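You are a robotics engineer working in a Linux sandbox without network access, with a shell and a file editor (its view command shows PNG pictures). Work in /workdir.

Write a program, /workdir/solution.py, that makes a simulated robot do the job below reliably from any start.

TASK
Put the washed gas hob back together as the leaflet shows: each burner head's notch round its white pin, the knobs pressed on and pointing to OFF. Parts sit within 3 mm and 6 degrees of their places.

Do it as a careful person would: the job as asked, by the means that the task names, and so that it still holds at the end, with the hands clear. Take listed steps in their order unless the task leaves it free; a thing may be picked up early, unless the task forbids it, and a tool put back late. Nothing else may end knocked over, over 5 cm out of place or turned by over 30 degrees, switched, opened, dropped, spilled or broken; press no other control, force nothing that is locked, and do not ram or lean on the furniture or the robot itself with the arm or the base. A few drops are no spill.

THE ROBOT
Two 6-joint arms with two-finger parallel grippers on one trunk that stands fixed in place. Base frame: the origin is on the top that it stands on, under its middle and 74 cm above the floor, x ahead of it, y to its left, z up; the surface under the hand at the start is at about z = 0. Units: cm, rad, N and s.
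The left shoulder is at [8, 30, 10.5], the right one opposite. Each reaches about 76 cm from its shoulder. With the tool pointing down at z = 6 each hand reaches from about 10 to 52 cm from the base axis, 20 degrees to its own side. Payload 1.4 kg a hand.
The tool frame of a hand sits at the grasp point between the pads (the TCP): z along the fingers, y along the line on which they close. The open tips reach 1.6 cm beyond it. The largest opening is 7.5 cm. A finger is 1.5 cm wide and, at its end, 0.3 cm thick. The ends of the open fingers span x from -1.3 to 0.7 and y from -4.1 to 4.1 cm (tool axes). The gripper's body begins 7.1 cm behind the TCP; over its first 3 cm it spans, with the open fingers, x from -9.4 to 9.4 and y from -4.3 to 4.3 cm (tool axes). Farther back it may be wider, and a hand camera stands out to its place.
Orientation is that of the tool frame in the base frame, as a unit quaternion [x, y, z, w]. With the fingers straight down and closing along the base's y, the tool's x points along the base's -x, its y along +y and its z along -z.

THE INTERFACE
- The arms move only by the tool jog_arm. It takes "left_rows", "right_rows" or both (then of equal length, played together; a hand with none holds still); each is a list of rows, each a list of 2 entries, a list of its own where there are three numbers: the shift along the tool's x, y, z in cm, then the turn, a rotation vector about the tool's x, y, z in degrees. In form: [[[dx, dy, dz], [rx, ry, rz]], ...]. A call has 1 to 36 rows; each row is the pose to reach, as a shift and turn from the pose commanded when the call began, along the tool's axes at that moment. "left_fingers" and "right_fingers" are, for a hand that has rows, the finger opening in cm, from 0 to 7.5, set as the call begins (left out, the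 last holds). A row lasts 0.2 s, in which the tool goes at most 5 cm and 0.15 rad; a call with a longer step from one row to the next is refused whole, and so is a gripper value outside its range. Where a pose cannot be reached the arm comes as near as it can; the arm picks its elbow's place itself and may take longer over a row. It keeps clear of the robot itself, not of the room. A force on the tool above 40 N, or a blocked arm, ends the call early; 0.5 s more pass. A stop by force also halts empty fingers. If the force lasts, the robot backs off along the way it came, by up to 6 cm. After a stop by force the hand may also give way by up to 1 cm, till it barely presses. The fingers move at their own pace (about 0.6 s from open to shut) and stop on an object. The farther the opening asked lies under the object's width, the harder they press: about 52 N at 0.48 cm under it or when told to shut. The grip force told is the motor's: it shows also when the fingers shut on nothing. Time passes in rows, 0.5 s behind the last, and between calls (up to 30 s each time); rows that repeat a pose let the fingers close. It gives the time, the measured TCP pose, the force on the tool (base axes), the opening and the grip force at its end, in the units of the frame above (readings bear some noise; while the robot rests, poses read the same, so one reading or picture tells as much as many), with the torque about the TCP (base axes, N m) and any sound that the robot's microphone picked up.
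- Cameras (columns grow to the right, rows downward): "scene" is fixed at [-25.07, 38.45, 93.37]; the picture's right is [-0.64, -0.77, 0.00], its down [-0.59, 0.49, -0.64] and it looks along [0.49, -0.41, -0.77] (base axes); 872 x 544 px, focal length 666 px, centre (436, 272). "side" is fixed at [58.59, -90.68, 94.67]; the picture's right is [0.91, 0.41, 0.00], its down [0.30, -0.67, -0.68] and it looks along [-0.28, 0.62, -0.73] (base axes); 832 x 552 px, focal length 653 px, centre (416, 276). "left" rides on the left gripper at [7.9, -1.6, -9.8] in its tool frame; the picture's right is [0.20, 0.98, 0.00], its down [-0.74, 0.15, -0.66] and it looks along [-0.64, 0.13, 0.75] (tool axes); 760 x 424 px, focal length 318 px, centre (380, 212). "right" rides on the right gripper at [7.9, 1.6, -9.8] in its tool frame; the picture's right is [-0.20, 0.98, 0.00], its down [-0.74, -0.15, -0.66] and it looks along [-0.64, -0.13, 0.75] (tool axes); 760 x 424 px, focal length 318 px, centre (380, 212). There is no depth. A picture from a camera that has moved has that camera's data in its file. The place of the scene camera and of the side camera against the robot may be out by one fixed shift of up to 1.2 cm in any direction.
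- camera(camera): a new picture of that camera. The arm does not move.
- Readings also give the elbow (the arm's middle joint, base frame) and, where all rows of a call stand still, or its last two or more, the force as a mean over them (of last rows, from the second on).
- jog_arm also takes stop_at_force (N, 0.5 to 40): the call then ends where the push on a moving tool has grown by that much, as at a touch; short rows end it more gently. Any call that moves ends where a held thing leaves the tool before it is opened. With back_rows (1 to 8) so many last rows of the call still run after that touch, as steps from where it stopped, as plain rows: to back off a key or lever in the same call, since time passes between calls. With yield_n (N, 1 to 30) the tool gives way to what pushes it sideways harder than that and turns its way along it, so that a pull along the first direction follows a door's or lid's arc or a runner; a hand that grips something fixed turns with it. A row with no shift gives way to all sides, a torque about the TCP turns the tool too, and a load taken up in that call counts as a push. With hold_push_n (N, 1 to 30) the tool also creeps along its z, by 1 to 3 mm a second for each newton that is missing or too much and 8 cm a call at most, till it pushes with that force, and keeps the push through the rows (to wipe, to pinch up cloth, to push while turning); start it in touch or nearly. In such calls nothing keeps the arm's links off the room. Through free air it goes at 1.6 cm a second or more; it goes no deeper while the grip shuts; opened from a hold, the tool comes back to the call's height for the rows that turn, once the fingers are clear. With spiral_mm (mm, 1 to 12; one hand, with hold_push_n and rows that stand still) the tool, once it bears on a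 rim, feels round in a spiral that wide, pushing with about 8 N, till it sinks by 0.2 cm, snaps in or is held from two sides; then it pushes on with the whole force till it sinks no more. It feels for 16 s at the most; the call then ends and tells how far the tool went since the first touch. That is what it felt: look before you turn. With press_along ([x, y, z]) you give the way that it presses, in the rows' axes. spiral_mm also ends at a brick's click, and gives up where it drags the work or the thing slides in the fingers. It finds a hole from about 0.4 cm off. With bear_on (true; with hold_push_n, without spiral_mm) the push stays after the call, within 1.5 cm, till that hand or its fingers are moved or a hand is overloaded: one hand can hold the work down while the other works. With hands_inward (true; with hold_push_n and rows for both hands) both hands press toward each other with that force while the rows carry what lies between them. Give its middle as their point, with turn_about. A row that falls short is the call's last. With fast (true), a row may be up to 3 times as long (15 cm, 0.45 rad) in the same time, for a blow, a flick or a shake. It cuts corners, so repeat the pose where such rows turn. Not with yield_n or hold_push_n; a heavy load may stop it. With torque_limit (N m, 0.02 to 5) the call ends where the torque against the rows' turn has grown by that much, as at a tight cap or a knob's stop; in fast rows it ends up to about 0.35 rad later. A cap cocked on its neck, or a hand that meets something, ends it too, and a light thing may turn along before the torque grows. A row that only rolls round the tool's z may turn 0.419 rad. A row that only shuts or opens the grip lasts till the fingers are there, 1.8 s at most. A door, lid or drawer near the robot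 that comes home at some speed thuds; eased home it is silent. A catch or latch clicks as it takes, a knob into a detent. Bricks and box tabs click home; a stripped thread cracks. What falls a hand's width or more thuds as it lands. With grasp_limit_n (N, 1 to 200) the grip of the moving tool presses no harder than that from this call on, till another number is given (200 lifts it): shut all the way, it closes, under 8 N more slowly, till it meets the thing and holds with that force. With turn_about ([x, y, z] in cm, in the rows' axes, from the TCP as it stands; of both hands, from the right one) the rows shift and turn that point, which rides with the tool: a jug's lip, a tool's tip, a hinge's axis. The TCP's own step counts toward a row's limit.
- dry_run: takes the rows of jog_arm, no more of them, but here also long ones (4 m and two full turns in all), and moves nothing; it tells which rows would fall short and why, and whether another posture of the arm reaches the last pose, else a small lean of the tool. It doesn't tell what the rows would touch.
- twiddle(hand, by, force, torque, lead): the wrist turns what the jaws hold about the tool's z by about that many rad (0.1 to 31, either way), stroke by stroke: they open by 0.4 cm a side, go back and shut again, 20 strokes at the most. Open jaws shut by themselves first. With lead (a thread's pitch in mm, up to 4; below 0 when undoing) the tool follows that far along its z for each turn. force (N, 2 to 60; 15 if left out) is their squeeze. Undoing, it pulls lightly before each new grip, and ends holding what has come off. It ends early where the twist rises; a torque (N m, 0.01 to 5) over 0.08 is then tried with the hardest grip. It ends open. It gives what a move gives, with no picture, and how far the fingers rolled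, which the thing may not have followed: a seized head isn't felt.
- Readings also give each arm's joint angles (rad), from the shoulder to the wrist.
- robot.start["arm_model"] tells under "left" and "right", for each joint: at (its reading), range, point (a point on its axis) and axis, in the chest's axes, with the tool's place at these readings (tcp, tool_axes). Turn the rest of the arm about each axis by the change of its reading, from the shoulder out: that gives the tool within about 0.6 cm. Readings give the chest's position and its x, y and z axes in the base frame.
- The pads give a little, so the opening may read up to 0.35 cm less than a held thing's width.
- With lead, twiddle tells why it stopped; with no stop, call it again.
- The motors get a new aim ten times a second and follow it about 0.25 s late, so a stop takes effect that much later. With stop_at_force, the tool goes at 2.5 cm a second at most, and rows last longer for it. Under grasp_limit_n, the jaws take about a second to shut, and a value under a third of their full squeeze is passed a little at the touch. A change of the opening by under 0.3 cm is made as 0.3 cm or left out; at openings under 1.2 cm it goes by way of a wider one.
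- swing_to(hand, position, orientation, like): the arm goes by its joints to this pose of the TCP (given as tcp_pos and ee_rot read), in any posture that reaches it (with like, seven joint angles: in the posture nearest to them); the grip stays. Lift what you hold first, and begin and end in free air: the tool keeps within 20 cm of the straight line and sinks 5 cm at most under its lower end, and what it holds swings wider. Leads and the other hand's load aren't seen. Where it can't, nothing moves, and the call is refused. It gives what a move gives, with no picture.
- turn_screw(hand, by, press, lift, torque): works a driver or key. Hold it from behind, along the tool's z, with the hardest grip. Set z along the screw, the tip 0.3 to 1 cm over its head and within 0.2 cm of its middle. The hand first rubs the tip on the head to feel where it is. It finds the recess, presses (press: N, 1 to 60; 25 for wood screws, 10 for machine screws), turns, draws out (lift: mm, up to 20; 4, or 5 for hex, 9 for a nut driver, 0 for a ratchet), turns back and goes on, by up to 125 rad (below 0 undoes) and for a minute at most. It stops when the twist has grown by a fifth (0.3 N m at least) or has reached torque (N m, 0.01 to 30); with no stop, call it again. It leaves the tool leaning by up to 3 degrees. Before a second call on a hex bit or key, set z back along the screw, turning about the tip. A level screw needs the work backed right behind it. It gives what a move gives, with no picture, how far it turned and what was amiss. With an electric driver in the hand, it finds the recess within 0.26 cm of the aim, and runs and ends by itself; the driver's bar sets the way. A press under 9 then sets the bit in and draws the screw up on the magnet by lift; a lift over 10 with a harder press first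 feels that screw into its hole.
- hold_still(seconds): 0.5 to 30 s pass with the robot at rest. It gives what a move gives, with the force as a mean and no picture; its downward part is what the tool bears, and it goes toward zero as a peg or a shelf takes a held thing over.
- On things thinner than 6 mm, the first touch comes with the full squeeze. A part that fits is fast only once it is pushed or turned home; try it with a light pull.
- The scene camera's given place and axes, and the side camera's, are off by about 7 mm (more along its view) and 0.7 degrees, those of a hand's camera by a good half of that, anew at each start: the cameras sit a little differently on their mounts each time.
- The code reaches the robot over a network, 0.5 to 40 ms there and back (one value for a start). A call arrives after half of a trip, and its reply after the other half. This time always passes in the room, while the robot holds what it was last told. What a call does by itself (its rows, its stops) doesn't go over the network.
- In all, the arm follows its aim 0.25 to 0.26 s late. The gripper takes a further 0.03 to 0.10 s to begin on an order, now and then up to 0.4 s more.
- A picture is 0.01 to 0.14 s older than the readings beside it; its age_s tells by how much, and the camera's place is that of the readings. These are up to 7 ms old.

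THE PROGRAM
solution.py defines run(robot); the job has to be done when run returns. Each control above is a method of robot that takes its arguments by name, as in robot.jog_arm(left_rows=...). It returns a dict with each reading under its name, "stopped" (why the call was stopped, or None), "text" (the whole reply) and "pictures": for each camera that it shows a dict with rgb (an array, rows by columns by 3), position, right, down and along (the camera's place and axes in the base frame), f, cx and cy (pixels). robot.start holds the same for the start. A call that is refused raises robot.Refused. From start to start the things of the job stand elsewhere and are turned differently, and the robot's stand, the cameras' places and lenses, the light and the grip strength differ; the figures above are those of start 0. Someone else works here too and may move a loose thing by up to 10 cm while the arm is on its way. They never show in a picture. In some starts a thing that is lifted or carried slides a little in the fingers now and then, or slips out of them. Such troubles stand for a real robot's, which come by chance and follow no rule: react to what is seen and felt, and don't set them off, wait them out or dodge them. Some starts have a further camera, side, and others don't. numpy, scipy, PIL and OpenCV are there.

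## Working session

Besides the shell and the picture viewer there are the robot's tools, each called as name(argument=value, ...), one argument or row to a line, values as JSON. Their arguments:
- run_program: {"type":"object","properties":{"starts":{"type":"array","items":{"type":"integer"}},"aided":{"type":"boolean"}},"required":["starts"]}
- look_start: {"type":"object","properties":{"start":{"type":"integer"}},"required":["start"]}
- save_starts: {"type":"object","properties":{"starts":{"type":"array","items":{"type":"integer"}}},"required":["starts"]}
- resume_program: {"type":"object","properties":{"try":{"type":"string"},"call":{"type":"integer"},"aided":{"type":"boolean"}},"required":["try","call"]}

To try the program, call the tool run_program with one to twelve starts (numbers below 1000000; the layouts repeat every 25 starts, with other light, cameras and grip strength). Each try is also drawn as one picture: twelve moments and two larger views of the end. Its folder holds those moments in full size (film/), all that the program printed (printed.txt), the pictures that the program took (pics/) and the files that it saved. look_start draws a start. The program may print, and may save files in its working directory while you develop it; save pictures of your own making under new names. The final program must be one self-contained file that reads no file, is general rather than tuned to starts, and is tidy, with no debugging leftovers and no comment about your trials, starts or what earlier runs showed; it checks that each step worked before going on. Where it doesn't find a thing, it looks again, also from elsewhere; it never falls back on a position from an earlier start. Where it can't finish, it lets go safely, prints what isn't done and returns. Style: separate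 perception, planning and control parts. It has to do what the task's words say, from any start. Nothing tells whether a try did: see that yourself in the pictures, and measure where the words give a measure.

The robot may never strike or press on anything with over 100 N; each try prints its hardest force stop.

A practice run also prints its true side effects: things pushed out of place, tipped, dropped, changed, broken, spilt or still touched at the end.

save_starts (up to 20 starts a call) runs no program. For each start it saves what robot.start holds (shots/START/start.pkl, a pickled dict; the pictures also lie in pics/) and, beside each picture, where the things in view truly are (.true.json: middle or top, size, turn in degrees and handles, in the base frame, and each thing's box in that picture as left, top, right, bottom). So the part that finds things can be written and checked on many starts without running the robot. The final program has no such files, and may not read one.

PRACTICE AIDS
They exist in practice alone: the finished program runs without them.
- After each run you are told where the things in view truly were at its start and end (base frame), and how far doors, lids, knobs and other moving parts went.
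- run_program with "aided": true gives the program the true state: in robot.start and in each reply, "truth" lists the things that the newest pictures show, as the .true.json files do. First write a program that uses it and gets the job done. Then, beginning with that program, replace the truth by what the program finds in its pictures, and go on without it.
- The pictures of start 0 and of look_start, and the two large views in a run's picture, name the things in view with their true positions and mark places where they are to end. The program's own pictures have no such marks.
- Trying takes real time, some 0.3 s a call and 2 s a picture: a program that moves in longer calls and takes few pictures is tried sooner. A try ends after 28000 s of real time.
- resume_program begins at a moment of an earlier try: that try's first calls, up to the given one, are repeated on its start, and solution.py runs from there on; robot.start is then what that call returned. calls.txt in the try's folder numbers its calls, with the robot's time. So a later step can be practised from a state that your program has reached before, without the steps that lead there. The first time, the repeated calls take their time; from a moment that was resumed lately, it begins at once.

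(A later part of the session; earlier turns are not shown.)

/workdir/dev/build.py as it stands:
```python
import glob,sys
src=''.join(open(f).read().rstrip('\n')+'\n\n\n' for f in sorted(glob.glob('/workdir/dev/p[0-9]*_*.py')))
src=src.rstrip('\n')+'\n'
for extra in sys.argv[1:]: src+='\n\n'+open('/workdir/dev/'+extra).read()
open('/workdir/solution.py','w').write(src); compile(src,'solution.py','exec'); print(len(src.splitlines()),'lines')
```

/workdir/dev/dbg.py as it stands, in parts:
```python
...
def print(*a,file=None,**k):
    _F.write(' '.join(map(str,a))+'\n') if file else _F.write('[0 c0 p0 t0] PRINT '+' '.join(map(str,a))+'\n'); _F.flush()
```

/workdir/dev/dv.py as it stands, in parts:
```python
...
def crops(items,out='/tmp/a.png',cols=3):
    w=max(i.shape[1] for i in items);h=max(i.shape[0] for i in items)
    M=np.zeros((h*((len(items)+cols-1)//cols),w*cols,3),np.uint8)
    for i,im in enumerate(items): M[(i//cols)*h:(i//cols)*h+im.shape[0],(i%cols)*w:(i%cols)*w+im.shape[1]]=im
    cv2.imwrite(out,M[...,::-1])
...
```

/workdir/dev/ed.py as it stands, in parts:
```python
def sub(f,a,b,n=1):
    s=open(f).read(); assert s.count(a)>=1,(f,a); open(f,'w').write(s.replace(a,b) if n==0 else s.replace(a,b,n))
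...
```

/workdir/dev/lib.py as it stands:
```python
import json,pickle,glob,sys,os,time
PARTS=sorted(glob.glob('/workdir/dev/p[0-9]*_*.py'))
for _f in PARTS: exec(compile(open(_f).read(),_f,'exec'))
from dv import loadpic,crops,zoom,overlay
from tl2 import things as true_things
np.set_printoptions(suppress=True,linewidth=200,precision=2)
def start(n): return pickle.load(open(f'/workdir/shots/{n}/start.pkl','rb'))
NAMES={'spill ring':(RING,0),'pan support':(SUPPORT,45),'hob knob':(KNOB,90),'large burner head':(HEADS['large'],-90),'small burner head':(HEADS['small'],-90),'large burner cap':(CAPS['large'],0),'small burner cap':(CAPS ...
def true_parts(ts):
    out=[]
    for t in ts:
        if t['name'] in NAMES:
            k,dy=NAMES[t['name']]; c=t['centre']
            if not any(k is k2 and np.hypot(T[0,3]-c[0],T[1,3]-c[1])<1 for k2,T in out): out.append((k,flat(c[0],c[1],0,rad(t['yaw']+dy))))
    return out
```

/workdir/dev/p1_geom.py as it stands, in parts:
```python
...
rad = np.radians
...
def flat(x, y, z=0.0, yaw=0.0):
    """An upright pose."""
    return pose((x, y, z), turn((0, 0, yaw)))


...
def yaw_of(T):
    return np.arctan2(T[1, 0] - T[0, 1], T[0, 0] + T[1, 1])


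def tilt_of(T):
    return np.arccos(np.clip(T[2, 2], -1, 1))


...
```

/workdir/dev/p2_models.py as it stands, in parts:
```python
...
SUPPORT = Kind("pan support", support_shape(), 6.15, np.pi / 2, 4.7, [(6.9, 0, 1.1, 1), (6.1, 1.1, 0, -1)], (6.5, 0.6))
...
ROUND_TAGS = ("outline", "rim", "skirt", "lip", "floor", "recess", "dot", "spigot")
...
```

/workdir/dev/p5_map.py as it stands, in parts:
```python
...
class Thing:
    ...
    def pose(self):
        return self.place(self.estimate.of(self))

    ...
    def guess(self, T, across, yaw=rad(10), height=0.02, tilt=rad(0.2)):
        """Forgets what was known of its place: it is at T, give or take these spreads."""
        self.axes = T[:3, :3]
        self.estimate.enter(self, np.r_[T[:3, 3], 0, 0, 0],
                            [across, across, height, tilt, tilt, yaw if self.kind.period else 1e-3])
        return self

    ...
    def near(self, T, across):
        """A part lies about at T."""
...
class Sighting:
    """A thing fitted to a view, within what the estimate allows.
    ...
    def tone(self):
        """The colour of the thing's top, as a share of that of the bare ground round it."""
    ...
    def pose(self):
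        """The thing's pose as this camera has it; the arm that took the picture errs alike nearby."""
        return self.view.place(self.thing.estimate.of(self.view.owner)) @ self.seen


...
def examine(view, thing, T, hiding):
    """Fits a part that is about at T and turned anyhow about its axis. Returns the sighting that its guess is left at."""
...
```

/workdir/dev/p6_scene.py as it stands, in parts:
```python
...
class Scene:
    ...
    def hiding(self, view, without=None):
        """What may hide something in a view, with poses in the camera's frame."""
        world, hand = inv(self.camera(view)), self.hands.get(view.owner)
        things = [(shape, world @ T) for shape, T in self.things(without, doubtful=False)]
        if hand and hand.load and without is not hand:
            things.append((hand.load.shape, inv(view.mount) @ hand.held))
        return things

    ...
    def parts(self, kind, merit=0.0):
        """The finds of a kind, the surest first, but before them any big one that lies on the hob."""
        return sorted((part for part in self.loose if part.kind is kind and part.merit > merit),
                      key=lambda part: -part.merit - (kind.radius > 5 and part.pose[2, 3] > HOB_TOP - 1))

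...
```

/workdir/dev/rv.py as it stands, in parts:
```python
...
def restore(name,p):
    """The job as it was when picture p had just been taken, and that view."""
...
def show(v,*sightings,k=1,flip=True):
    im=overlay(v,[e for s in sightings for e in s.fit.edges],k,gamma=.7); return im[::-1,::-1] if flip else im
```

```bash
cd /workdir/dev; cat > s36.py <<'E'
from rv import *
ims=[]
for name,p,at in [('024_start26',104,(38,-68)),('024_start26',106,(38,-68)),('024_start26',108,(38,-68)),('024_start29',94,(31,86)),('024_start29',95,(31,86)),('024_start34',94,None)]:
    j,v=restore(name,p); sc=j.scene
    ps=sc.parts(SUPPORT)
    if not ps: print(name,p,'none'); continue
    part=ps[0]; hiding=sc.hiding(v,part); before=part.pose
    print(name,p,before[:3,3],[ (t['name'],t.get('middle') or t.get('top')) for t in (j.truth or []) if 'support' in t['name']])
    s0=Sighting(v,part.near(before,1.0),hiding=hiding,tags=ROUND_TAGS)
    s=examine(v,part,s0.pose,hiding)
    print('   ',s0.score,s0.pose[:3,3],s.score,s.shown,s.tone(),s.resolution,s.pose[:3,3],np.degrees(yaw_of(s.pose)))
    ims.append(show(v,s))
crops(ims,cols=2)
E
./py s36.py
```

```text
024_start26 104 [ 38.89 -68.26   0.  ] [('pan support', None), ('pan support', None)]
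    0.6718151005850924 [ 38.68 -69.34  -0.04] 0.5452164355965874 0.7647058823529411 [0.15 0.15 0.17] 18.233498210252332 [ 38.61 -69.13   0.12] 56.75508057335267
024_start26 106 [ 38.69 -68.59   0.  ] [('pan support', None), ('pan support', None)]
    0.6219325844108132 [ 38.65 -69.42  -0.06] 0.5484144928624555 0.7532467532467533 [0.14 0.14 0.15] 18.33818254873283 [ 38.62 -69.3   -0.01] 57.79819400477452
024_start26 108 [ 38.69 -68.52   0.  ] [('pan support', None), ('pan support', None)]
    0.6826794510545638 [ 38.61 -69.33  -0.04] 0.5424739369922607 0.7267080745341615 [0.13 0.13 0.13] 18.448519802618694 [ 38.62 -69.3   -0.02] 57.19286768852736
024_start29 94 [30.6  86.58  0.  ] [('pan support', None), ('pan support', None)]
    0.5569195599242606 [30.89 86.92 -0.01] 0.4241920816712763 0.8541666666666666 [0.16 0.15 0.17] 17.206896125337305 [30.95 86.92  0.05] 41.482944991789246
024_start29 95 [30.89 86.09  0.  ] [('pan support', None), ('pan support', None)]
    0.4716214713033332 [31.12 86.86  0.1 ] 0.32100193448797404 0.9024390243902439 [0.15 0.16 0.17] 17.270287140856638 [31.11 86.85  0.1 ] 120.0225433582691
024_start34 94 [-12.76  13.67   0.03] [('pan support', None), ('pan support', None)]
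    0.18465413281981136 [-16.25  11.35   0.11] 0.18748019515741324 0.42424242424242425 [2.24 2.24 2.12] 20.695018303279134 [-16.42  11.19  -0.02] 59.35227191320128
```

```bash
cd /workdir/dev; sed -n 1,175p p5_map.py
```

```text
# ======================================================================================
# Perception: where the things are, and how the cameras and arms err
# ======================================================================================


class Estimate:
    """A Kalman filter. Each owner (a thing, an arm or a fixed camera) has some numbers in it."""

    def __init__(self):
        self.mean, self.covariance, self.owners = np.zeros(0), np.zeros((0, 0)), []

    def index(self, owner):
        return np.flatnonzero([other == owner for other in self.owners])

    def of(self, owner):
        return self.mean[self.index(owner)]

    def forget(self, owner):
        keep = np.array([other != owner for other in self.owners], bool)
        self.mean, self.covariance = self.mean[keep], self.covariance[np.ix_(keep, keep)]
        self.owners = [other for other in self.owners if other != owner]

    def enter(self, owner, mean, spread):
        self.forget(owner)
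        self.mean = np.r_[self.mean, mean]
        self.covariance = block_diag(self.covariance, np.diag(np.square(spread)))
        self.owners += [owner] * len(spread)


class Thing:
    """The hob or a part. Its numbers in the estimate are its place and how it is turned from its first guess.

    A part that has gone `astray` may lie at any height and askew; any other lies flat on the table.
    """

    def __init__(self, estimate, kind, astray=False):
        self.estimate, self.kind, self.shape, self.astray = estimate, kind, kind.shape, astray
        self.axes, self.merit, self.examined = np.eye(3), 0.0, False

    def place(self, v):
        return pose(v[:3], self.axes @ turn(v[3:]))

    @property
    def pose(self):
        return self.place(self.estimate.of(self))

    @property
    def doubtful(self):
        """Whether it is an unconfirmed find of the kind that is often mistaken."""
        return self.astray and not self.examined and self.merit < 1

    @property
    def toppled(self):
        return bool(self.kind.topples) and tilt_of(self.pose) > TOPPLED

    def guess(self, T, across, yaw=rad(10), height=0.02, tilt=rad(0.2)):
        """Forgets what was known of its place: it is at T, give or take these spreads."""
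        self.axes = T[:3, :3]
        self.estimate.enter(self, np.r_[T[:3, 3], 0, 0, 0],
                            [across, across, height, tilt, tilt, yaw if self.kind.period else 1e-3])
        return self

    def defer(self):
        """Lets other finds of its kind go first. Before its next turn, the table and the part are looked at afresh."""
        self.merit, self.examined = 0.5, False

    def lies_flat(self, T):
        return abs(T[2, 3]) < 0.7 and tilt_of(T) < rad(8 if self.kind.radius < 5 else 3)

    def near(self, T, across):
        """A part lies about at T."""
        if self.astray:
            lowest = apply(T, self.shape.samples[:, :3])[:, 2].min()
            if lowest < 0.6:
                return self.guess(shifted(T, -lowest * UP), across, height=0.35, tilt=rad(12))
            return self.guess(T, across, height=1.2, tilt=rad(12))
        return self.guess(flat(*T[:2, 3], 0, yaw_of(T)), across, height=0.12, tilt=rad(0.3))


class Sighting:
    """A thing fitted to a view, within what the estimate allows.

    `riders` are shapes fixed to the thing, each with its pose on it; they are fitted along with it.
    Shapes `around` it are given likewise, but only hide it.
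    `hiding` are shapes that may stand in the way, each with its pose in the camera's frame.
    The fit sets out from the pose `start` if there is one; if not, the thing is searched for.
    """

    GOOD = 0.74

    def __init__(self, view, thing, riders=(), around=(), hiding=(), tags=None, start=None):
        self.view, self.thing, estimate = view, thing, thing.estimate
        camera, own = estimate.index(view.owner), estimate.index(thing)
        self.index = np.r_[camera, own]
        mean = np.r_[estimate.mean[self.index], np.zeros(6)]

        def seen(v):
            return inv(view.place(v[:len(camera)]) @ from_twist(v[-6:])) @ thing.place(v[len(camera):-6])

        expected = seen(mean)
        slopes = np.array([twist(inv(expected) @ seen(mean + h)) for h in 1e-5 * np.eye(len(mean))]).T / 1e-5
        prior = block_diag(estimate.covariance[np.ix_(self.index, self.index)], np.diag(view.wobble ** 2))
        self.slopes, self.root = slopes[:, :-6], np.linalg.cholesky(slopes @ prior @ slopes.T)
        self.doubt = np.linalg.norm(self.root[:3], 2)
        self.at = lambda x: expected @ from_twist(self.root @ x)
        group = [(thing.shape, np.eye(4))] + list(riders)
        self.targets = [self._target(member, group + list(around), list(hiding), tags) for member in group]
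        if start is None:
            self.fit = self._search()
        else:
            start = inv(view.place(mean[:len(camera)])) @ start
            self.fit = Fit(self.targets, np.ones(6), np.linalg.solve(self.root, twist(inv(expected) @ start)))
        self.seen, self.score, self.shown = self.at(self.fit.x), self.fit.score, self.fit.shown
        self.surprise = norm(self.fit.x)

    def _target(self, member, group, hiding, tags):
        def others(x):
            return [(other[0], self.at(x) @ other[1]) for other in group if other is not member] + hiding

        return Target(self.view, member[0], lambda x: self.at(x) @ member[1], others, tags)

    def _search(self):
        """Fits from the expected pose and then from others, each first shifted about in the picture."""
        draws, fits = np.random.default_rng(0).normal(0, 1.3, (12, 6)), []
        for start in np.r_[np.zeros((1, 6)), draws]:
            edges = [target.edges(start) for target in self.targets]
            if sum(len(e.at) for e in edges) < 8:
                return Fit(self.targets, np.ones(6), start, reaches=(2,)) if not fits else max(fits, key=Fit.merit)
            at = [np.concatenate([e.project(target.seen(start + h)) for target, e in zip(self.targets, edges)])
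                  for h in np.r_[np.zeros((1, 6)), 0.01 * np.eye(6)]]
            moves = (np.array(at[1:]) - at[0]) / 0.01
            shifts = moves.mean(1)
            warp = np.sqrt(np.square(moves - shifts[:, None]).sum((0, 2)).mean())
            shift = best_shift(edges, max(3 * np.linalg.norm(shifts, 2), 4) + norm(start @ shifts))[0]
            start = start + shifts @ np.linalg.solve(shifts.T @ shifts + np.eye(2), shift)
            fits.append(Fit(self.targets, np.ones(6), start, (9, 6, 4, 3, 2, 2) if warp > 3 else (5, 3, 2, 2)))
            if fits[-1].score > self.GOOD or len(fits) > 2 + 2 * warp:
                break
        return max(fits, key=Fit.merit)

    def agreement(self, *tags):
        """How well the thing's edges of these tags are borne out."""
        edges = self.fit.edges[0]
        chosen = edges.tagged(*tags)
        return edges.agreement()[chosen].sum() / (chosen.sum() + 1)

    def shows(self, *tags):
        """Whether enough of these edges should be in the picture to judge by."""
        return self.fit.edges[0].tagged(*tags).sum() > 7

    def merit(self):
        merit = self.score + self.agreement("mark", "notch") / 4 + self.shows("spigot") * (self.agreement("spigot") - 0.45) / 3
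        facing = unit(inv(self.seen)[:3, 3])[2]
        if self.thing.kind.family == "cap" and abs(facing) > 0.2:
            merit -= 0.3 * (self.is_smooth(CAP_RIM if facing > 0 else CAP_BOTTOM) != (facing > 0))
        return merit

    def is_smooth(self, z):
        """Whether the thing's face at this height shows no dark line, such as a spigot casts."""
        around = turns(2, rad(range(0, 360, 6)))[:, 0]
        points = apply(self.seen, np.concatenate([r * around for r in np.arange(0.2, self.thing.kind.radius - 0.9, 0.1)]) + z * UP)
        points = points[self.view.in_sight(points, self.targets[0].others(self.fit.x))]
        level = np.log(self.view.grey + 20)
        dip = cv2.GaussianBlur(level, (0, 0), 2) - cv2.GaussianBlur(level, (0, 0), 0.8)
        return not len(points) or np.quantile(self.view.read(self.view.pixels(points), dip), 0.99) < 0.125

    def support(self):
        """Like the score, but edges that fall on one another in the picture count once."""
        edges = self.fit.edges[0]
        firm = (edges.sign != 0) | (not edges.shape.dark)
        cells = np.round(edges.at[firm] / max(3, 0.4 * self.resolution)) @ (1, 1e4)
        _, cell, counts = np.unique(cells, return_inverse=True, return_counts=True)
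        return (edges.agreement()[firm] / counts[cell]).sum() / (len(counts) + 1)

    def accept(self):
```

View /tmp/a.png

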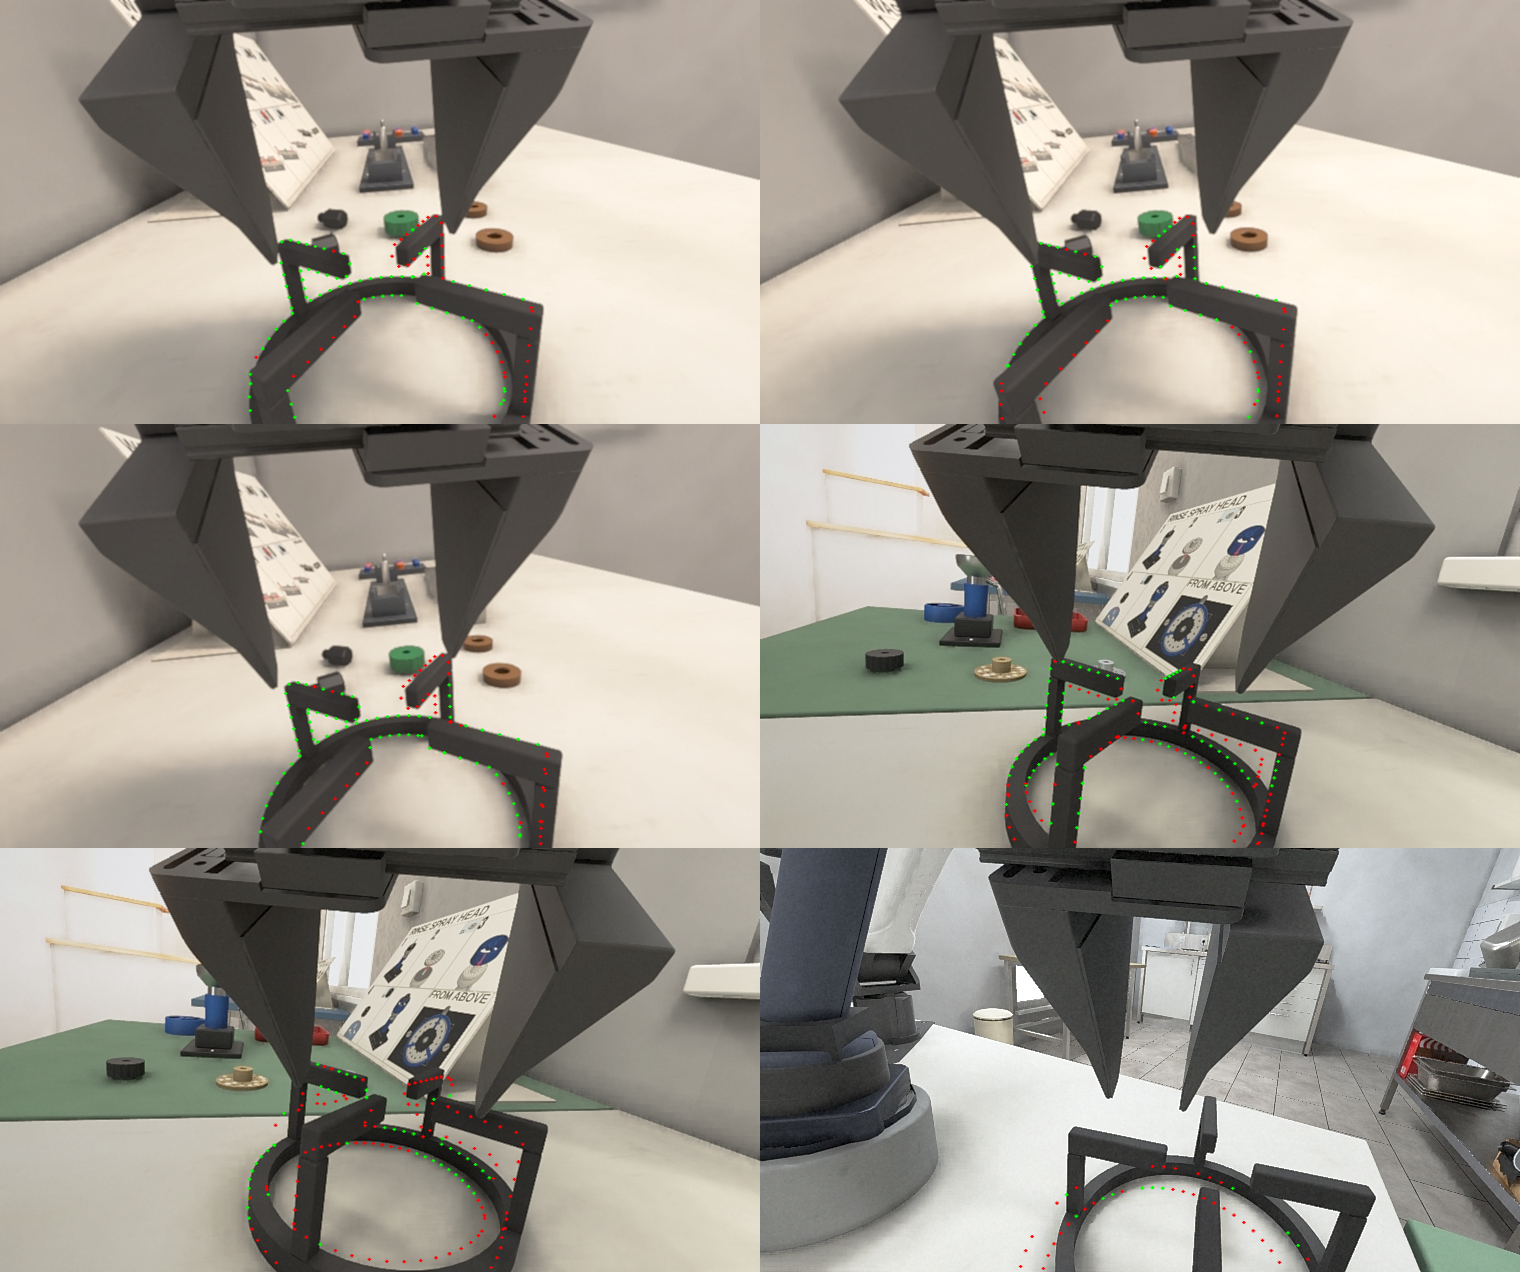

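```bash
cd /workdir/dev; sed -n 175,332p p5_map.py
```

```text
    def accept(self):
        """Lets the estimate learn from this sighting."""
        estimate = self.thing.estimate
        gain = np.linalg.solve(self.root, self.slopes @ estimate.covariance[self.index]).T
        estimate.mean = estimate.mean + gain @ self.fit.x
        estimate.covariance = estimate.covariance + gain @ (self.fit.covariance - np.eye(6)) @ gain.T

    @property
    def resolution(self):
        """Pixels to the cm."""
        return self.view.f / self.seen[2, 3]

    def tone(self):
        """The colour of the thing's top, as a share of that of the bare ground round it."""
        kind, hiding = self.thing.kind, self.targets[0].others(self.fit.x)
        around = turns(2, rad(range(0, 360, 9)))[:, 0]
        face = kind.face[0] * around + kind.face[1] * UP
        ground = np.concatenate([(kind.radius + gap + 2 * self.thing.astray) * around for gap in (1.3, 2.1, 2.9)])
        colours = []
        for points, others in ((face, hiding), (ground, [*hiding, (kind.shape, self.seen)])):
            points = apply(self.seen, points)
            points = points[self.view.in_sight(points, others)]
            if not len(points):
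                return np.ones(3)
            colours.append(np.median(self.view.read(self.view.pixels(points), self.view.rgb), axis=0) + 1)
        return colours[0] / colours[1]

    @property
    def pose(self):
        """The thing's pose as this camera has it; the arm that took the picture errs alike nearby."""
        return self.view.place(self.thing.estimate.of(self.view.owner)) @ self.seen


class Plan:
    """A view laid flat on level planes, to search them for outlines."""

    def __init__(self, view, camera, cell, reach=85):
        self.view, self.camera, self.cell = view, camera, cell
        xs, ys = np.arange(-30, reach, 2.0), np.arange(-reach - 20, reach + 21, 2.0)
        coarse = np.stack(np.meshgrid(xs, ys, [2.0], indexing="ij"), -1)[:, :, 0]
        sight = coarse - camera[:3, 3]
        usable = view.in_sight(apply(inv(camera), coarse.reshape(-1, 3))).reshape(coarse.shape[:2])
        usable &= -sight[..., 2] > 0.28 * norm(sight)
        self.grid = np.zeros((0, 0, 2))
        if usable.any():
            low, high = coarse[usable].min(0)[:2] - 8, coarse[usable].max(0)[:2] + 8
            self.grid = np.stack(np.meshgrid(*(np.arange(a, b, cell) for a, b in zip(low, high)), indexing="ij"), -1)
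            self.grid = self.grid.astype(np.float32)
            blur = 0.35 * cell * view.f / np.quantile(norm(sight[usable]), 0.2)
            self.image = cv2.GaussianBlur(np.log(view.grey + 30), (0, 0), max(blur, 0.4))

    def edges(self, z, faint):
        """Direction towards the brighter side, and strength from 0 to 1, of the edges on the plane at z."""
        points = apply(inv(self.camera), np.dstack([self.grid, np.full(self.grid.shape[:2], z)]))
        pixels = self.view.pixels(points)
        level = cv2.GaussianBlur(self.view.read(pixels, self.image), (0, 0), 0.6)
        gx, gy = (cv2.Sobel(level, cv2.CV_32F, *d, ksize=3) / 4 for d in ((0, 1), (1, 0)))
        size = np.hypot(gx, gy) + 1e-6
        return gx / size, gy / size, np.minimum(size / faint, 1) * (self.view.inside(pixels) & (points[..., 2] > 1))

    @staticmethod
    def facing(edges, angle, signed):
        gx, gy, strength = edges
        match = gx * np.float32(np.cos(angle)) + gy * np.float32(np.sin(angle))
        match = np.square(np.square(np.square(np.maximum(match, 0) if signed else match)))
        return cv2.dilate((match * strength).astype(np.float32), cv2.getStructuringElement(cv2.MORPH_CROSS, (3, 3)))

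    def fetch(self, layer, offset):
        """For each cell, the layer's value at that offset from it."""
        i, j = np.round(np.divide(offset, self.cell))
        return cv2.warpAffine(layer, np.float32([[1, 0, -j], [0, 1, -i]]), layer.shape[::-1], flags=cv2.INTER_NEAREST)

    def circles(self, circles, signed, level=0.0):
        """For each cell, how well it is the middle of circles (radius, z of near half, z of far half, bright side)."""
        total, count = 0, 24
        away = self.grid - self.camera[:2, 3].astype(np.float32)
        for radius, near, far, bright in circles:
            edges = [self.edges(level + z, 0.2 if signed else 0.1) for z in (near, far)]
            for a in np.arange(count) * 2 * np.pi / count:
                out = np.array([np.cos(a), np.sin(a)], np.float32)
                halves = [self.fetch(self.facing(e, a + np.pi * (bright < 0), signed), radius * out) for e in edges]
                total = total + np.where(away @ out < -radius, *halves)
        return total / (count * len(circles))

    def peaks(self, scores, least, most):
        top = (scores >= cv2.dilate(scores, np.ones((11, 11), np.uint8))) & (scores > least)
        found = sorted(zip(scores[top].tolist(), self.grid[top].tolist()), reverse=True)
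        return found[:most]

    def hobs(self):
        """The likeliest poses of the hob, the best first."""
        if not self.grid.size:
            return []
        edges = self.edges(HOB_TOP, 0.1)
        burners = [self.circles([*HOB.circles, (1.9 if size == "large" else 1.3, CUP_TOP, CUP_TOP, 1),
                                 (1.4 if size == "large" else 0.8, CUP_TOP, CUP_TOP, 1)], False, HOB_TOP) for size in BURNERS]
        found = []
        for yaw in rad(np.arange(-90, 91, 2.0)):
            axes, total = turn((0, 0, yaw))[:2, :2], 0
            for k in (0, 1):
                layer = self.facing(edges, yaw + k * np.pi / 2, False)
                along = np.linspace(-0.95, 0.95, 16)[:, None] * HOB_HALF[1 - k] * axes[:, 1 - k]
                side = sum(self.fetch(layer, offset) for offset in along) / 16
                total = total + sum(self.fetch(side, sign * HOB_HALF[k] * axes[:, k]) for sign in (1, -1))
            total = total + 2 * sum(self.fetch(layer, axes @ at) for layer, at in zip(burners, BURNERS.values()))
            found += [(score, *at, yaw) for score, at in self.peaks(total, 1.0, 2)]
        distinct = []
        for _, x, y, yaw in sorted(found, reverse=True):
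            if all(np.hypot(x - T[0, 3], y - T[1, 3]) + 20 * abs(yaw - yaw_of(T)) > 3 for T in distinct):
                distinct.append(flat(x, y, HOB_TOP, yaw))
        return distinct[:5]


def likely_turns(view, kind, seen, hiding=()):
    """The turns about its own axis that lay a part's details best on the picture."""
    step = rad({"head": 2, "support": 5, "knob": 10}[kind.family])
    angles = np.arange(0, kind.period - 1e-6, step)
    scores = []
    for angle in angles:
        agreement = Edges(view, kind.shape, seen @ flat(0, 0, 0, angle), hiding, TURNED_TAGS).measure(3).agreement(1.5)
        scores.append(agreement.sum() / (len(agreement) + 3))
    scores = np.array(scores)
    peaks = np.flatnonzero((scores >= np.roll(scores, 1)) & (scores >= np.roll(scores, -1)))
    return angles[peaks[np.argsort(-scores[peaks])[:3]]]


def examine(view, thing, T, hiding):
    """Fits a part that is about at T and turned anyhow about its axis. Returns the sighting that its guess is left at."""
    kind = thing.kind
    sighting = Sighting(view, thing.near(T, 3.0), hiding=hiding, tags=ROUND_TAGS, start=T)
    if not kind.period or sighting.score < 0.3 or kind.family == "head" and sighting.resolution < SHARP:
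        return sighting
    options = [sighting.pose @ flat(0, 0, 0, angle) for angle in likely_turns(view, kind, sighting.seen, hiding)]
    trials = [Sighting(view, thing.near(option, 3.0), hiding=hiding, start=option) for option in options]
    best = int(np.argmax([trial.merit() for trial in trials]))
    thing.near(options[best], 3.0)
    return trials[best]


def fallen_poses(kind, askew):
    """How a part may lie on the ground after a fall; if `askew`, also where something props it up."""
    tilts = (0, *kind.topples, 14, 32) if askew else (0, *kind.topples)
    return [shifted(kind.lying(turn((0, 0, rad(heading))) @ turn((rad(tilt), 0, 0))), -0.7 * UP * (tilt in (14, 32)))
            for tilt in tilts for heading in range(0, 360, 360 if tilt % 180 == 0 else 30 if tilt > 32 else 45)]


def likely_poses(view, camera, kind, poses, reach):
    """Shifts these poses of a part by up to `reach` to where its outline best matches a view. Gives the best first."""
    bare, found = copy.copy(view), []
    bare.blockers = []
    for T in poses:
        seen = inv(camera) @ T
        edges = Edges(bare, kind.shape, seen, tags=ROUND_TAGS)
        if len(edges.at) > 0.6 * edges.total:
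            shift, share = best_shift([edges], reach * view.f / seen[2, 3])
            ray = camera[:3, :3] @ view.rays(view.pixels(seen[None, :3, 3]) + shift)[0]
            found.append((share, pose(camera[:3, 3] + ray * (T - camera)[2, 3] / min(ray[2], -0.1), T[:3, :3])))
    return [T for share, T in sorted(found, key=lambda each: -each[0]) if share > 0.4]
```

```bash
cd /workdir/dev; cat > s36.py <<'E'
from rv import *
ims=[]
for name,p,at in [('024_start26',104,(38,-68)),('024_start26',106,(38,-68)),('024_start26',108,(38,-68)),('024_start26',110,(38,-68)),('024_start29',94,(31,86)),('024_start29',95,(31,86)),('024_start34',94,None)]:
  for k in (1,3,6):
    j,v=restore(name,p); sc=j.scene
    ps=sc.parts(SUPPORT)
    part=ps[0]; hiding=sc.hiding(v,part); before=part.pose
    v.wobble=v.wobble*k
    s0=Sighting(v,part.near(before,1.0),hiding=hiding,tags=ROUND_TAGS)
    s=examine(v,part,s0.pose,hiding)
    print(name,p,k,'%.2f %.2f'%(s0.score,s.score),np.round(s.pose[:3,3],2),'%.1f tilt %.1f sur %.1f'%(np.degrees(yaw_of(s.pose)),np.degrees(tilt_of(s.pose)),s.surprise), np.round(s.fit.x,1))
    if k==3: ims.append(show(v,s))
  print([ {k:t[k] for k in t if k not in ('box','size')} for t in (j.truth or []) if 'support' in t['name']])
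crops(ims[:6],cols=2)
E
./py s36.py; sed -n 95,221p p3_fit.py
```

```text
024_start26 104 1 0.67 0.55 [ 38.61 -69.13   0.12] 56.8 tilt 0.2 sur 0.7 [0.1 0.1 0.6 0.2 0.3 0. ]
024_start26 104 3 0.86 0.77 [ 38.43 -68.78   0.32] 57.0 tilt 0.6 sur 0.8 [ 0.   0.   0.8 -0.1  0.1 -0.1]
024_start26 104 6 0.86 0.77 [ 38.43 -68.78   0.32] 57.0 tilt 0.6 sur 0.4 [ 0.   0.   0.4 -0.1  0.1 -0.1]
[{'name': 'pan support', 'centre': [41.9, -11.4, 8.1], 'yaw': -90.0, 'tilt': 0, 'foot_top_z': [5.0, 11.2]}, {'name': 'pan support', 'centre': [38.0, -68.3, 3.1], 'yaw': 13.0, 'tilt': 0, 'foot_top_z': [0.0, 6.2]}]
024_start26 106 1 0.62 0.55 [ 38.62 -69.3   -0.01] 57.8 tilt 0.4 sur 1.1 [ 0.   0.  -0.  -0.9  0.6 -0.1]
024_start26 106 3 0.84 0.80 [ 38.44 -68.77   0.32] 57.1 tilt 0.6 sur 0.8 [ 0.   0.   0.8 -0.1  0.2 -0.1]
024_start26 106 6 0.84 0.80 [ 38.44 -68.77   0.32] 57.1 tilt 0.6 sur 0.4 [ 0.   0.   0.4 -0.   0.1 -0.1]
[{'name': 'pan support', 'centre': [41.9, -11.4, 8.1], 'yaw': -90.0, 'tilt': 0, 'foot_top_z': [5.0, 11.2]}, {'name': 'pan support', 'centre': [38.0, -68.3, 3.1], 'yaw': 13.0, 'tilt': 0, 'foot_top_z': [0.0, 6.2]}]
024_start26 108 1 0.68 0.54 [ 38.62 -69.3   -0.02] 57.2 tilt 0.3 sur 0.7 [ 0.   0.  -0.1 -0.7  0.1  0. ]
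024_start26 108 3 0.85 0.77 [ 38.4  -68.77   0.31] 57.1 tilt 0.4 sur 0.8 [ 0.   0.   0.8 -0.1 -0.1  0. ]
024_start26 108 6 0.84 0.77 [ 38.4  -68.77   0.32] 57.1 tilt 0.4 sur 0.4 [ 0.   0.   0.4 -0.1 -0.1 -0. ]
[{'name': 'pan support', 'centre': [41.9, -11.4, 8.1], 'yaw': -90.0, 'tilt': 0, 'foot_top_z': [5.0, 11.2]}, {'name': 'pan support', 'centre': [38.0, -68.3, 3.1], 'yaw': 13.0, 'tilt': 0, 'foot_top_z': [0.0, 6.2]}]
024_start26 110 1 0.61 0.86 [ 38.47 -68.74   0.31] 57.4 tilt 0.6 sur 1.9 [-0.1  0.1  1.6 -0.9  0.1 -0.1]
024_start26 110 3 0.69 0.60 [ 38.61 -68.73   0.25] 56.7 tilt 0.9 sur 1.0 [-0.   0.1  0.6 -0.5  0.6 -0.1]
024_start26 110 6 0.67 0.71 [ 38.53 -68.74   0.29] 57.1 tilt 0.8 sur 0.5 [-0.   0.1  0.4 -0.2  0.2 -0.1]
[{'name': 'pan support', 'centre': [41.9, -11.4, 8.1], 'yaw': -90.0, 'tilt': 0, 'foot_top_z': [5.0, 11.2]}, {'name': 'pan support', 'centre': [38.0, -68.3, 3.1], 'yaw': 13.0, 'tilt': 0, 'foot_top_z': [0.0, 6.2]}]
024_start29 94 1 0.56 0.42 [30.95 86.92  0.05] 41.5 tilt 1.0 sur 2.3 [-0.  -0.   0.2  1.8  1.4  0. ]
024_start29 94 3 0.86 0.89 [30.89 86.06  0.6 ] 130.8 tilt 0.7 sur 1.5 [-0.   0.   1.4  0.2 -0.1  0.2]
024_start29 94 6 0.89 0.89 [30.89 86.06  0.6 ] 40.8 tilt 0.7 sur 0.8 [-0.  -0.   0.8  0.1  0.1 -0. ]
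[{'name': 'pan support', 'centre': [31.3, 85.7, 3.1], 'yaw': 86.0, 'tilt': 0, 'foot_top_z': [0.0, 6.2]}, {'name': 'pan support', 'centre': [37.0, 43.6, 8.1], 'yaw': -90.0, 'tilt': 0, 'foot_top_z': [5.0, 11.2]}]
024_start29 95 1 0.47 0.32 [31.11 86.85  0.1 ] 120.0 tilt 0.2 sur 0.6 [-0.   0.   0.5  0.1 -0.3 -0.1]
024_start29 95 3 0.88 0.86 [31.1  85.96  0.65] 40.7 tilt 0.7 sur 1.6 [ 0.   0.   1.6  0.1  0.2 -0. ]
024_start29 95 6 0.88 0.86 [31.1  85.96  0.65] 40.7 tilt 0.7 sur 0.8 [ 0.   0.   0.8  0.   0.2 -0. ]
[{'name': 'pan support', 'centre': [31.3, 85.7, 3.1], 'yaw': 86.0, 'tilt': 0, 'foot_top_z': [0.0, 6.2]}, {'name': 'pan support', 'centre': [37.0, 43.6, 8.1], 'yaw': -90.0, 'tilt': 0, 'foot_top_z': [5.0, 11.2]}]
024_start34 94 1 0.18 0.19 [-16.42  11.19  -0.02] 59.4 tilt 0.0 sur 0.1 [-0.1  0.  -0.1 -0.  -0.  -0. ]
024_start34 94 3 0.30 0.31 [-17.26  10.64  -0.  ] 139.3 tilt 0.9 sur 1.0 [ 0.   0.1 -0.  -0.4 -0.9  0. ]
024_start34 94 6 0.18 0.15 [-16.02  11.22   0.06] 58.9 tilt 0.2 sur 0.4 [-0.4  0.   0.1 -0.   0.   0. ]
[{'name': 'pan support', 'centre': [-18.4, 10.6, 3.1], 'yaw': -167.0, 'tilt': 0, 'foot_top_z': [0.0, 6.2]}, {'name': 'pan support', 'centre': [69.7, -35.6, 3.1], 'yaw': 42.0, 'tilt': 0, 'foot_top_z': [0.0, 6.2]}]
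                facing = (unit(self.points[:, :2]) * self.sight[:, :2]).sum(1)
                wall = sharp & (facing > 0.1) & ((facing < 0.55) | self.tagged("floor"))
                index = index[np.where(self.tagged("lip", "floor"), wall, (sign != 0) | sharp & self.tagged("rim", "spigot"))]
            else:
                index = index[(outward != 0) | ~(sharp & self.tagged("rounded"))]
            self._take(rows, index, seen)
        self.total = len(index)
        points = apply(seen, self.points)
        clear = view.in_sight(points, others)
        for s in (-2.5, 2.5):
            beside = view.rays(self.at + s * self.normal) * points[:, 2:]
            clear &= view.in_sight(beside, others)
        self._take(rows, index[clear], seen)

    def _take(self, rows, index, seen):
        self.index, self.points, self.tag = index, rows[index, :3], rows[index, 9].astype(int)
        tangents, bright = rows[index, 3:6], rows[index, 6:9]
        self.at = self.project(seen)
        along = unit(self.view.pixels(apply(seen, self.points + 0.01 * tangents)) - self.at)
        self.normal = np.c_[along[:, 1], -along[:, 0]]
        self.sight = unit(self.points - inv(seen)[:3, 3])

        def side(direction):
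            moved = self.view.pixels(apply(seen, self.points + 0.01 * direction)) - self.at
            return np.sign((moved * self.normal).sum(1).round(6))

        self.sign, self.turned = side(bright), side(np.cross(tangents, self.sight))

    def tagged(self, *tags):
        return np.isin(self.tag, self.shape.numbers(tags))

    def project(self, seen):
        return self.view.pixels(apply(seen, self.points))

    def measure(self, reach):
        """Finds for each sample the likeliest edge within `reach` pixels along its normal."""
        count = len(self.at)
        self.found, self.strength = self.at.copy(), np.zeros(count)
        if not count:
            return self
        steps = np.arange(-reach - 1.5, reach + 1.6, 0.5)
        tangent = np.c_[-self.normal[:, 1], self.normal[:, 0]]
        line = self.at[:, None] + steps[:, None] * self.normal[:, None]
        profile = sum(self.view.read(line + s * tangent[:, None]) for s in (-1.2, -0.4, 0.4, 1.2)) / 4
        low, high, steps = profile[:, :-4], profile[:, 4:], steps[2:-2]
        slope = (high - low + profile[:, 3:-1] - profile[:, 1:-3]) / 2
        level = (high + low).mean(1, keepdims=True) / 2 + 30
        slope = np.where(self.sign[:, None] == 0, np.abs(slope), slope * self.sign[:, None]) / level
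        left, mid, right = slope[:, :-2], slope[:, 1:-1], slope[:, 2:]
        peak = (mid >= left) & (mid > right) & (mid > 0.02)
        merit = peak * np.sqrt(np.abs(mid)) * np.exp(-0.5 * (steps[1:-1] / reach) ** 2)
        row, best = np.arange(count), merit.argmax(1)
        a, b, c = left[row, best], mid[row, best], right[row, best]
        offset = steps[1:-1][best] + 0.25 * np.clip((a - c) / (a - 2 * b + c - 1e-9), -1, 1)
        self.found = self.at + offset[:, None] * self.normal
        self.strength = peak[row, best] * np.clip(b / 0.12, 0, 1)
        return self

    def misfit(self, seen):
        return ((self.project(seen) - self.found) * self.normal).sum(1)

    def agreement(self, tolerance=1.0):
        """Per sample, from 0 to 1: how well an edge lies where it should."""
        error = ((self.at - self.found) * self.normal).sum(1)
        return self.strength * np.exp(-0.5 * (error / tolerance) ** 2)


class Target:
    """A shape in a view, whose pose there is a function of the unknowns of a fit."""

    def __init__(self, view, shape, seen, others=None, tags=None):
        self.view, self.shape, self.seen, self.tags = view, shape, seen, tags
        self.others = others or (lambda x: ())

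    def edges(self, x):
        return Edges(self.view, self.shape, self.seen(x), self.others(x), self.tags)


class Fit:
    """Adjusts unknowns, each zero give or take its `spread`, till the targets' edges lie on the pictures'."""

    NOISE = 0.7

    def __init__(self, targets, spread, start=None, reaches=(6, 4, 3, 2, 2)):
        prior = np.diag(1 / np.asarray(spread, float) ** 2)
        x = np.zeros(len(prior)) if start is None else np.array(start, float)
        info = prior
        for reach in reaches:
            edges = [target.edges(x).measure(reach) for target in targets]
            for scale in (reach / 2, reach / 3, reach / 4):
                info, pull = prior.copy(), prior @ x
                for target, e in zip(targets, edges):
                    error = e.misfit(target.seen(x))
                    slopes = np.array([e.misfit(target.seen(x + h)) - error for h in 1e-4 * np.eye(len(x))]) / 1e-4
                    weight = e.strength / (1 + (error / scale) ** 2) ** 2 / max(self.NOISE, reach / 3) ** 2
                    info += (slopes * weight) @ slopes.T
                    pull += (slopes * weight) @ error
                x = x - np.linalg.solve(info, pull)
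        self.x, self.covariance = x, np.linalg.inv(info)
        self.edges = [target.edges(x).measure(2) for target in targets]
        agreement = np.concatenate([e.agreement() for e in self.edges])
        self.count = len(agreement)
        self.shown = self.count / max(1, sum(e.total for e in self.edges))
        faint = np.concatenate([e.shape.dark & (e.sign == 0) for e in self.edges])
        self.score = agreement.sum() / (np.where(faint, agreement, 1).sum() + 3)

    def merit(self):
        return self.score - 0.002 * self.x @ self.x


def best_shift(edges, reach):
    """The shift in the picture, of up to `reach` pixels, that lays the most samples on edges like theirs.

    Gives the shift and the share of the samples that it lays well.
    """
    view, reach = edges[0].view, min(int(reach), View.BORDER)
    at, normal, sign = (np.concatenate([getattr(e, name) for e in edges]) for name in ("at", "normal", "sign"))
    heading = np.arctan2(normal[:, 1], normal[:, 0]) + np.pi * (sign < 0)
    sectors = np.round(heading / (np.pi / 8)).astype(int) % np.where(sign == 0, 8, 16) + 16 * (sign == 0)
    v, u = np.mgrid[-reach:reach + 1, -reach:reach + 1]
    total = np.zeros(u.shape, np.float32)
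    for sector, (left, top) in zip(sectors, np.round(at).astype(int) + View.BORDER - reach):
        total += view.layer(sector)[top:top + len(u), left:left + len(u)]
    best = (total * (1 - 0.15 * (u * u + v * v) / reach ** 2)).argmax()
    return np.array([u.flat[best], v.flat[best]], float), total.flat[best] / 255 / (len(at) + 3)
```

```bash
cd /workdir/dev; ./py - <<'E'
from ed import *
sub('p5_map.py','''        return self.guess(flat(*T[:2, 3], 0, yaw_of(T)), across, height=0.12, tilt=rad(0.3))''','''        height, tilt = (0.12, 0.3) if self.kind.radius < 5 else (0.4, 0.6)
        return self.guess(flat(*T[:2, 3], 0, yaw_of(T)), across, height=height, tilt=rad(tilt))''')
E
python3 build.py dbg.py; sed -i 's/for k in (1,3,6)/for k in (1,)/; s/if k==3/if k==1/; s/^  print(\[.*//' s36.py; ./py s36.py; cat ed.py; cat py; cat lib.py
```

```text
2630 lines
024_start26 104 1 0.86 0.77 [ 38.43 -68.77   0.32] 57.0 tilt 0.5 sur 1.0 [ 0.   0.   0.8 -0.4  0.5 -0.1]
024_start26 106 1 0.83 0.80 [ 38.43 -68.77   0.32] 57.1 tilt 0.5 sur 1.0 [ 0.   0.   0.8 -0.4  0.6 -0.1]
024_start26 108 1 0.84 0.77 [ 38.4  -68.76   0.32] 57.1 tilt 0.4 sur 0.9 [ 0.   0.   0.7 -0.5  0.2 -0. ]
024_start26 110 1 0.77 0.86 [ 38.47 -68.74   0.31] 57.4 tilt 0.7 sur 1.2 [-0.   0.1  0.7 -0.9  0.1 -0. ]
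024_start29 94 1 0.86 0.89 [30.89 86.07  0.59] 40.8 tilt 0.7 sur 1.7 [ 0.  -0.   1.4  0.6 -0.7 -0.2]
024_start29 95 1 0.88 0.86 [31.1  85.95  0.65] 40.7 tilt 0.7 sur 1.8 [ 0.   0.   1.5  0.5 -0.7 -0. ]
024_start34 94 1 0.21 0.21 [-16.61  11.98   0.15] 59.4 tilt 0.1 sur 0.4 [-0.2  0.1  0.4  0.   0.   0. ]
def sub(f,a,b,n=1):
    s=open(f).read(); assert s.count(a)>=1,(f,a); open(f,'w').write(s.replace(a,b) if n==0 else s.replace(a,b,n))
def between(f,a,b,new):
    s=open(f).read(); i=s.index(a); j=s.index(b,i+1) if b else len(s); open(f,'w').write(s[:i]+new+s[j:])
#!/bin/bash
cd /workdir/dev; PYTHONPATH=/workdir/dev:$PYTHONPATH exec python3 "$@"
import json,pickle,glob,sys,os,time
PARTS=sorted(glob.glob('/workdir/dev/p[0-9]*_*.py'))
for _f in PARTS: exec(compile(open(_f).read(),_f,'exec'))
from dv import loadpic,crops,zoom,overlay
from tl2 import things as true_things
np.set_printoptions(suppress=True,linewidth=200,precision=2)
def start(n): return pickle.load(open(f'/workdir/shots/{n}/start.pkl','rb'))
NAMES={'spill ring':(RING,0),'pan support':(SUPPORT,45),'hob knob':(KNOB,90),'large burner head':(HEADS['large'],-90),'small burner head':(HEADS['small'],-90),'large burner cap':(CAPS['large'],0),'small burner cap':(CAPS['small'],0)}
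def true_parts(ts):
    out=[]
    for t in ts:
        if t['name'] in NAMES:
            k,dy=NAMES[t['name']]; c=t['centre']
            if not any(k is k2 and np.hypot(T[0,3]-c[0],T[1,3]-c[1])<1 for k2,T in out): out.append((k,flat(c[0],c[1],0,rad(t['yaw']+dy))))
    return out
```

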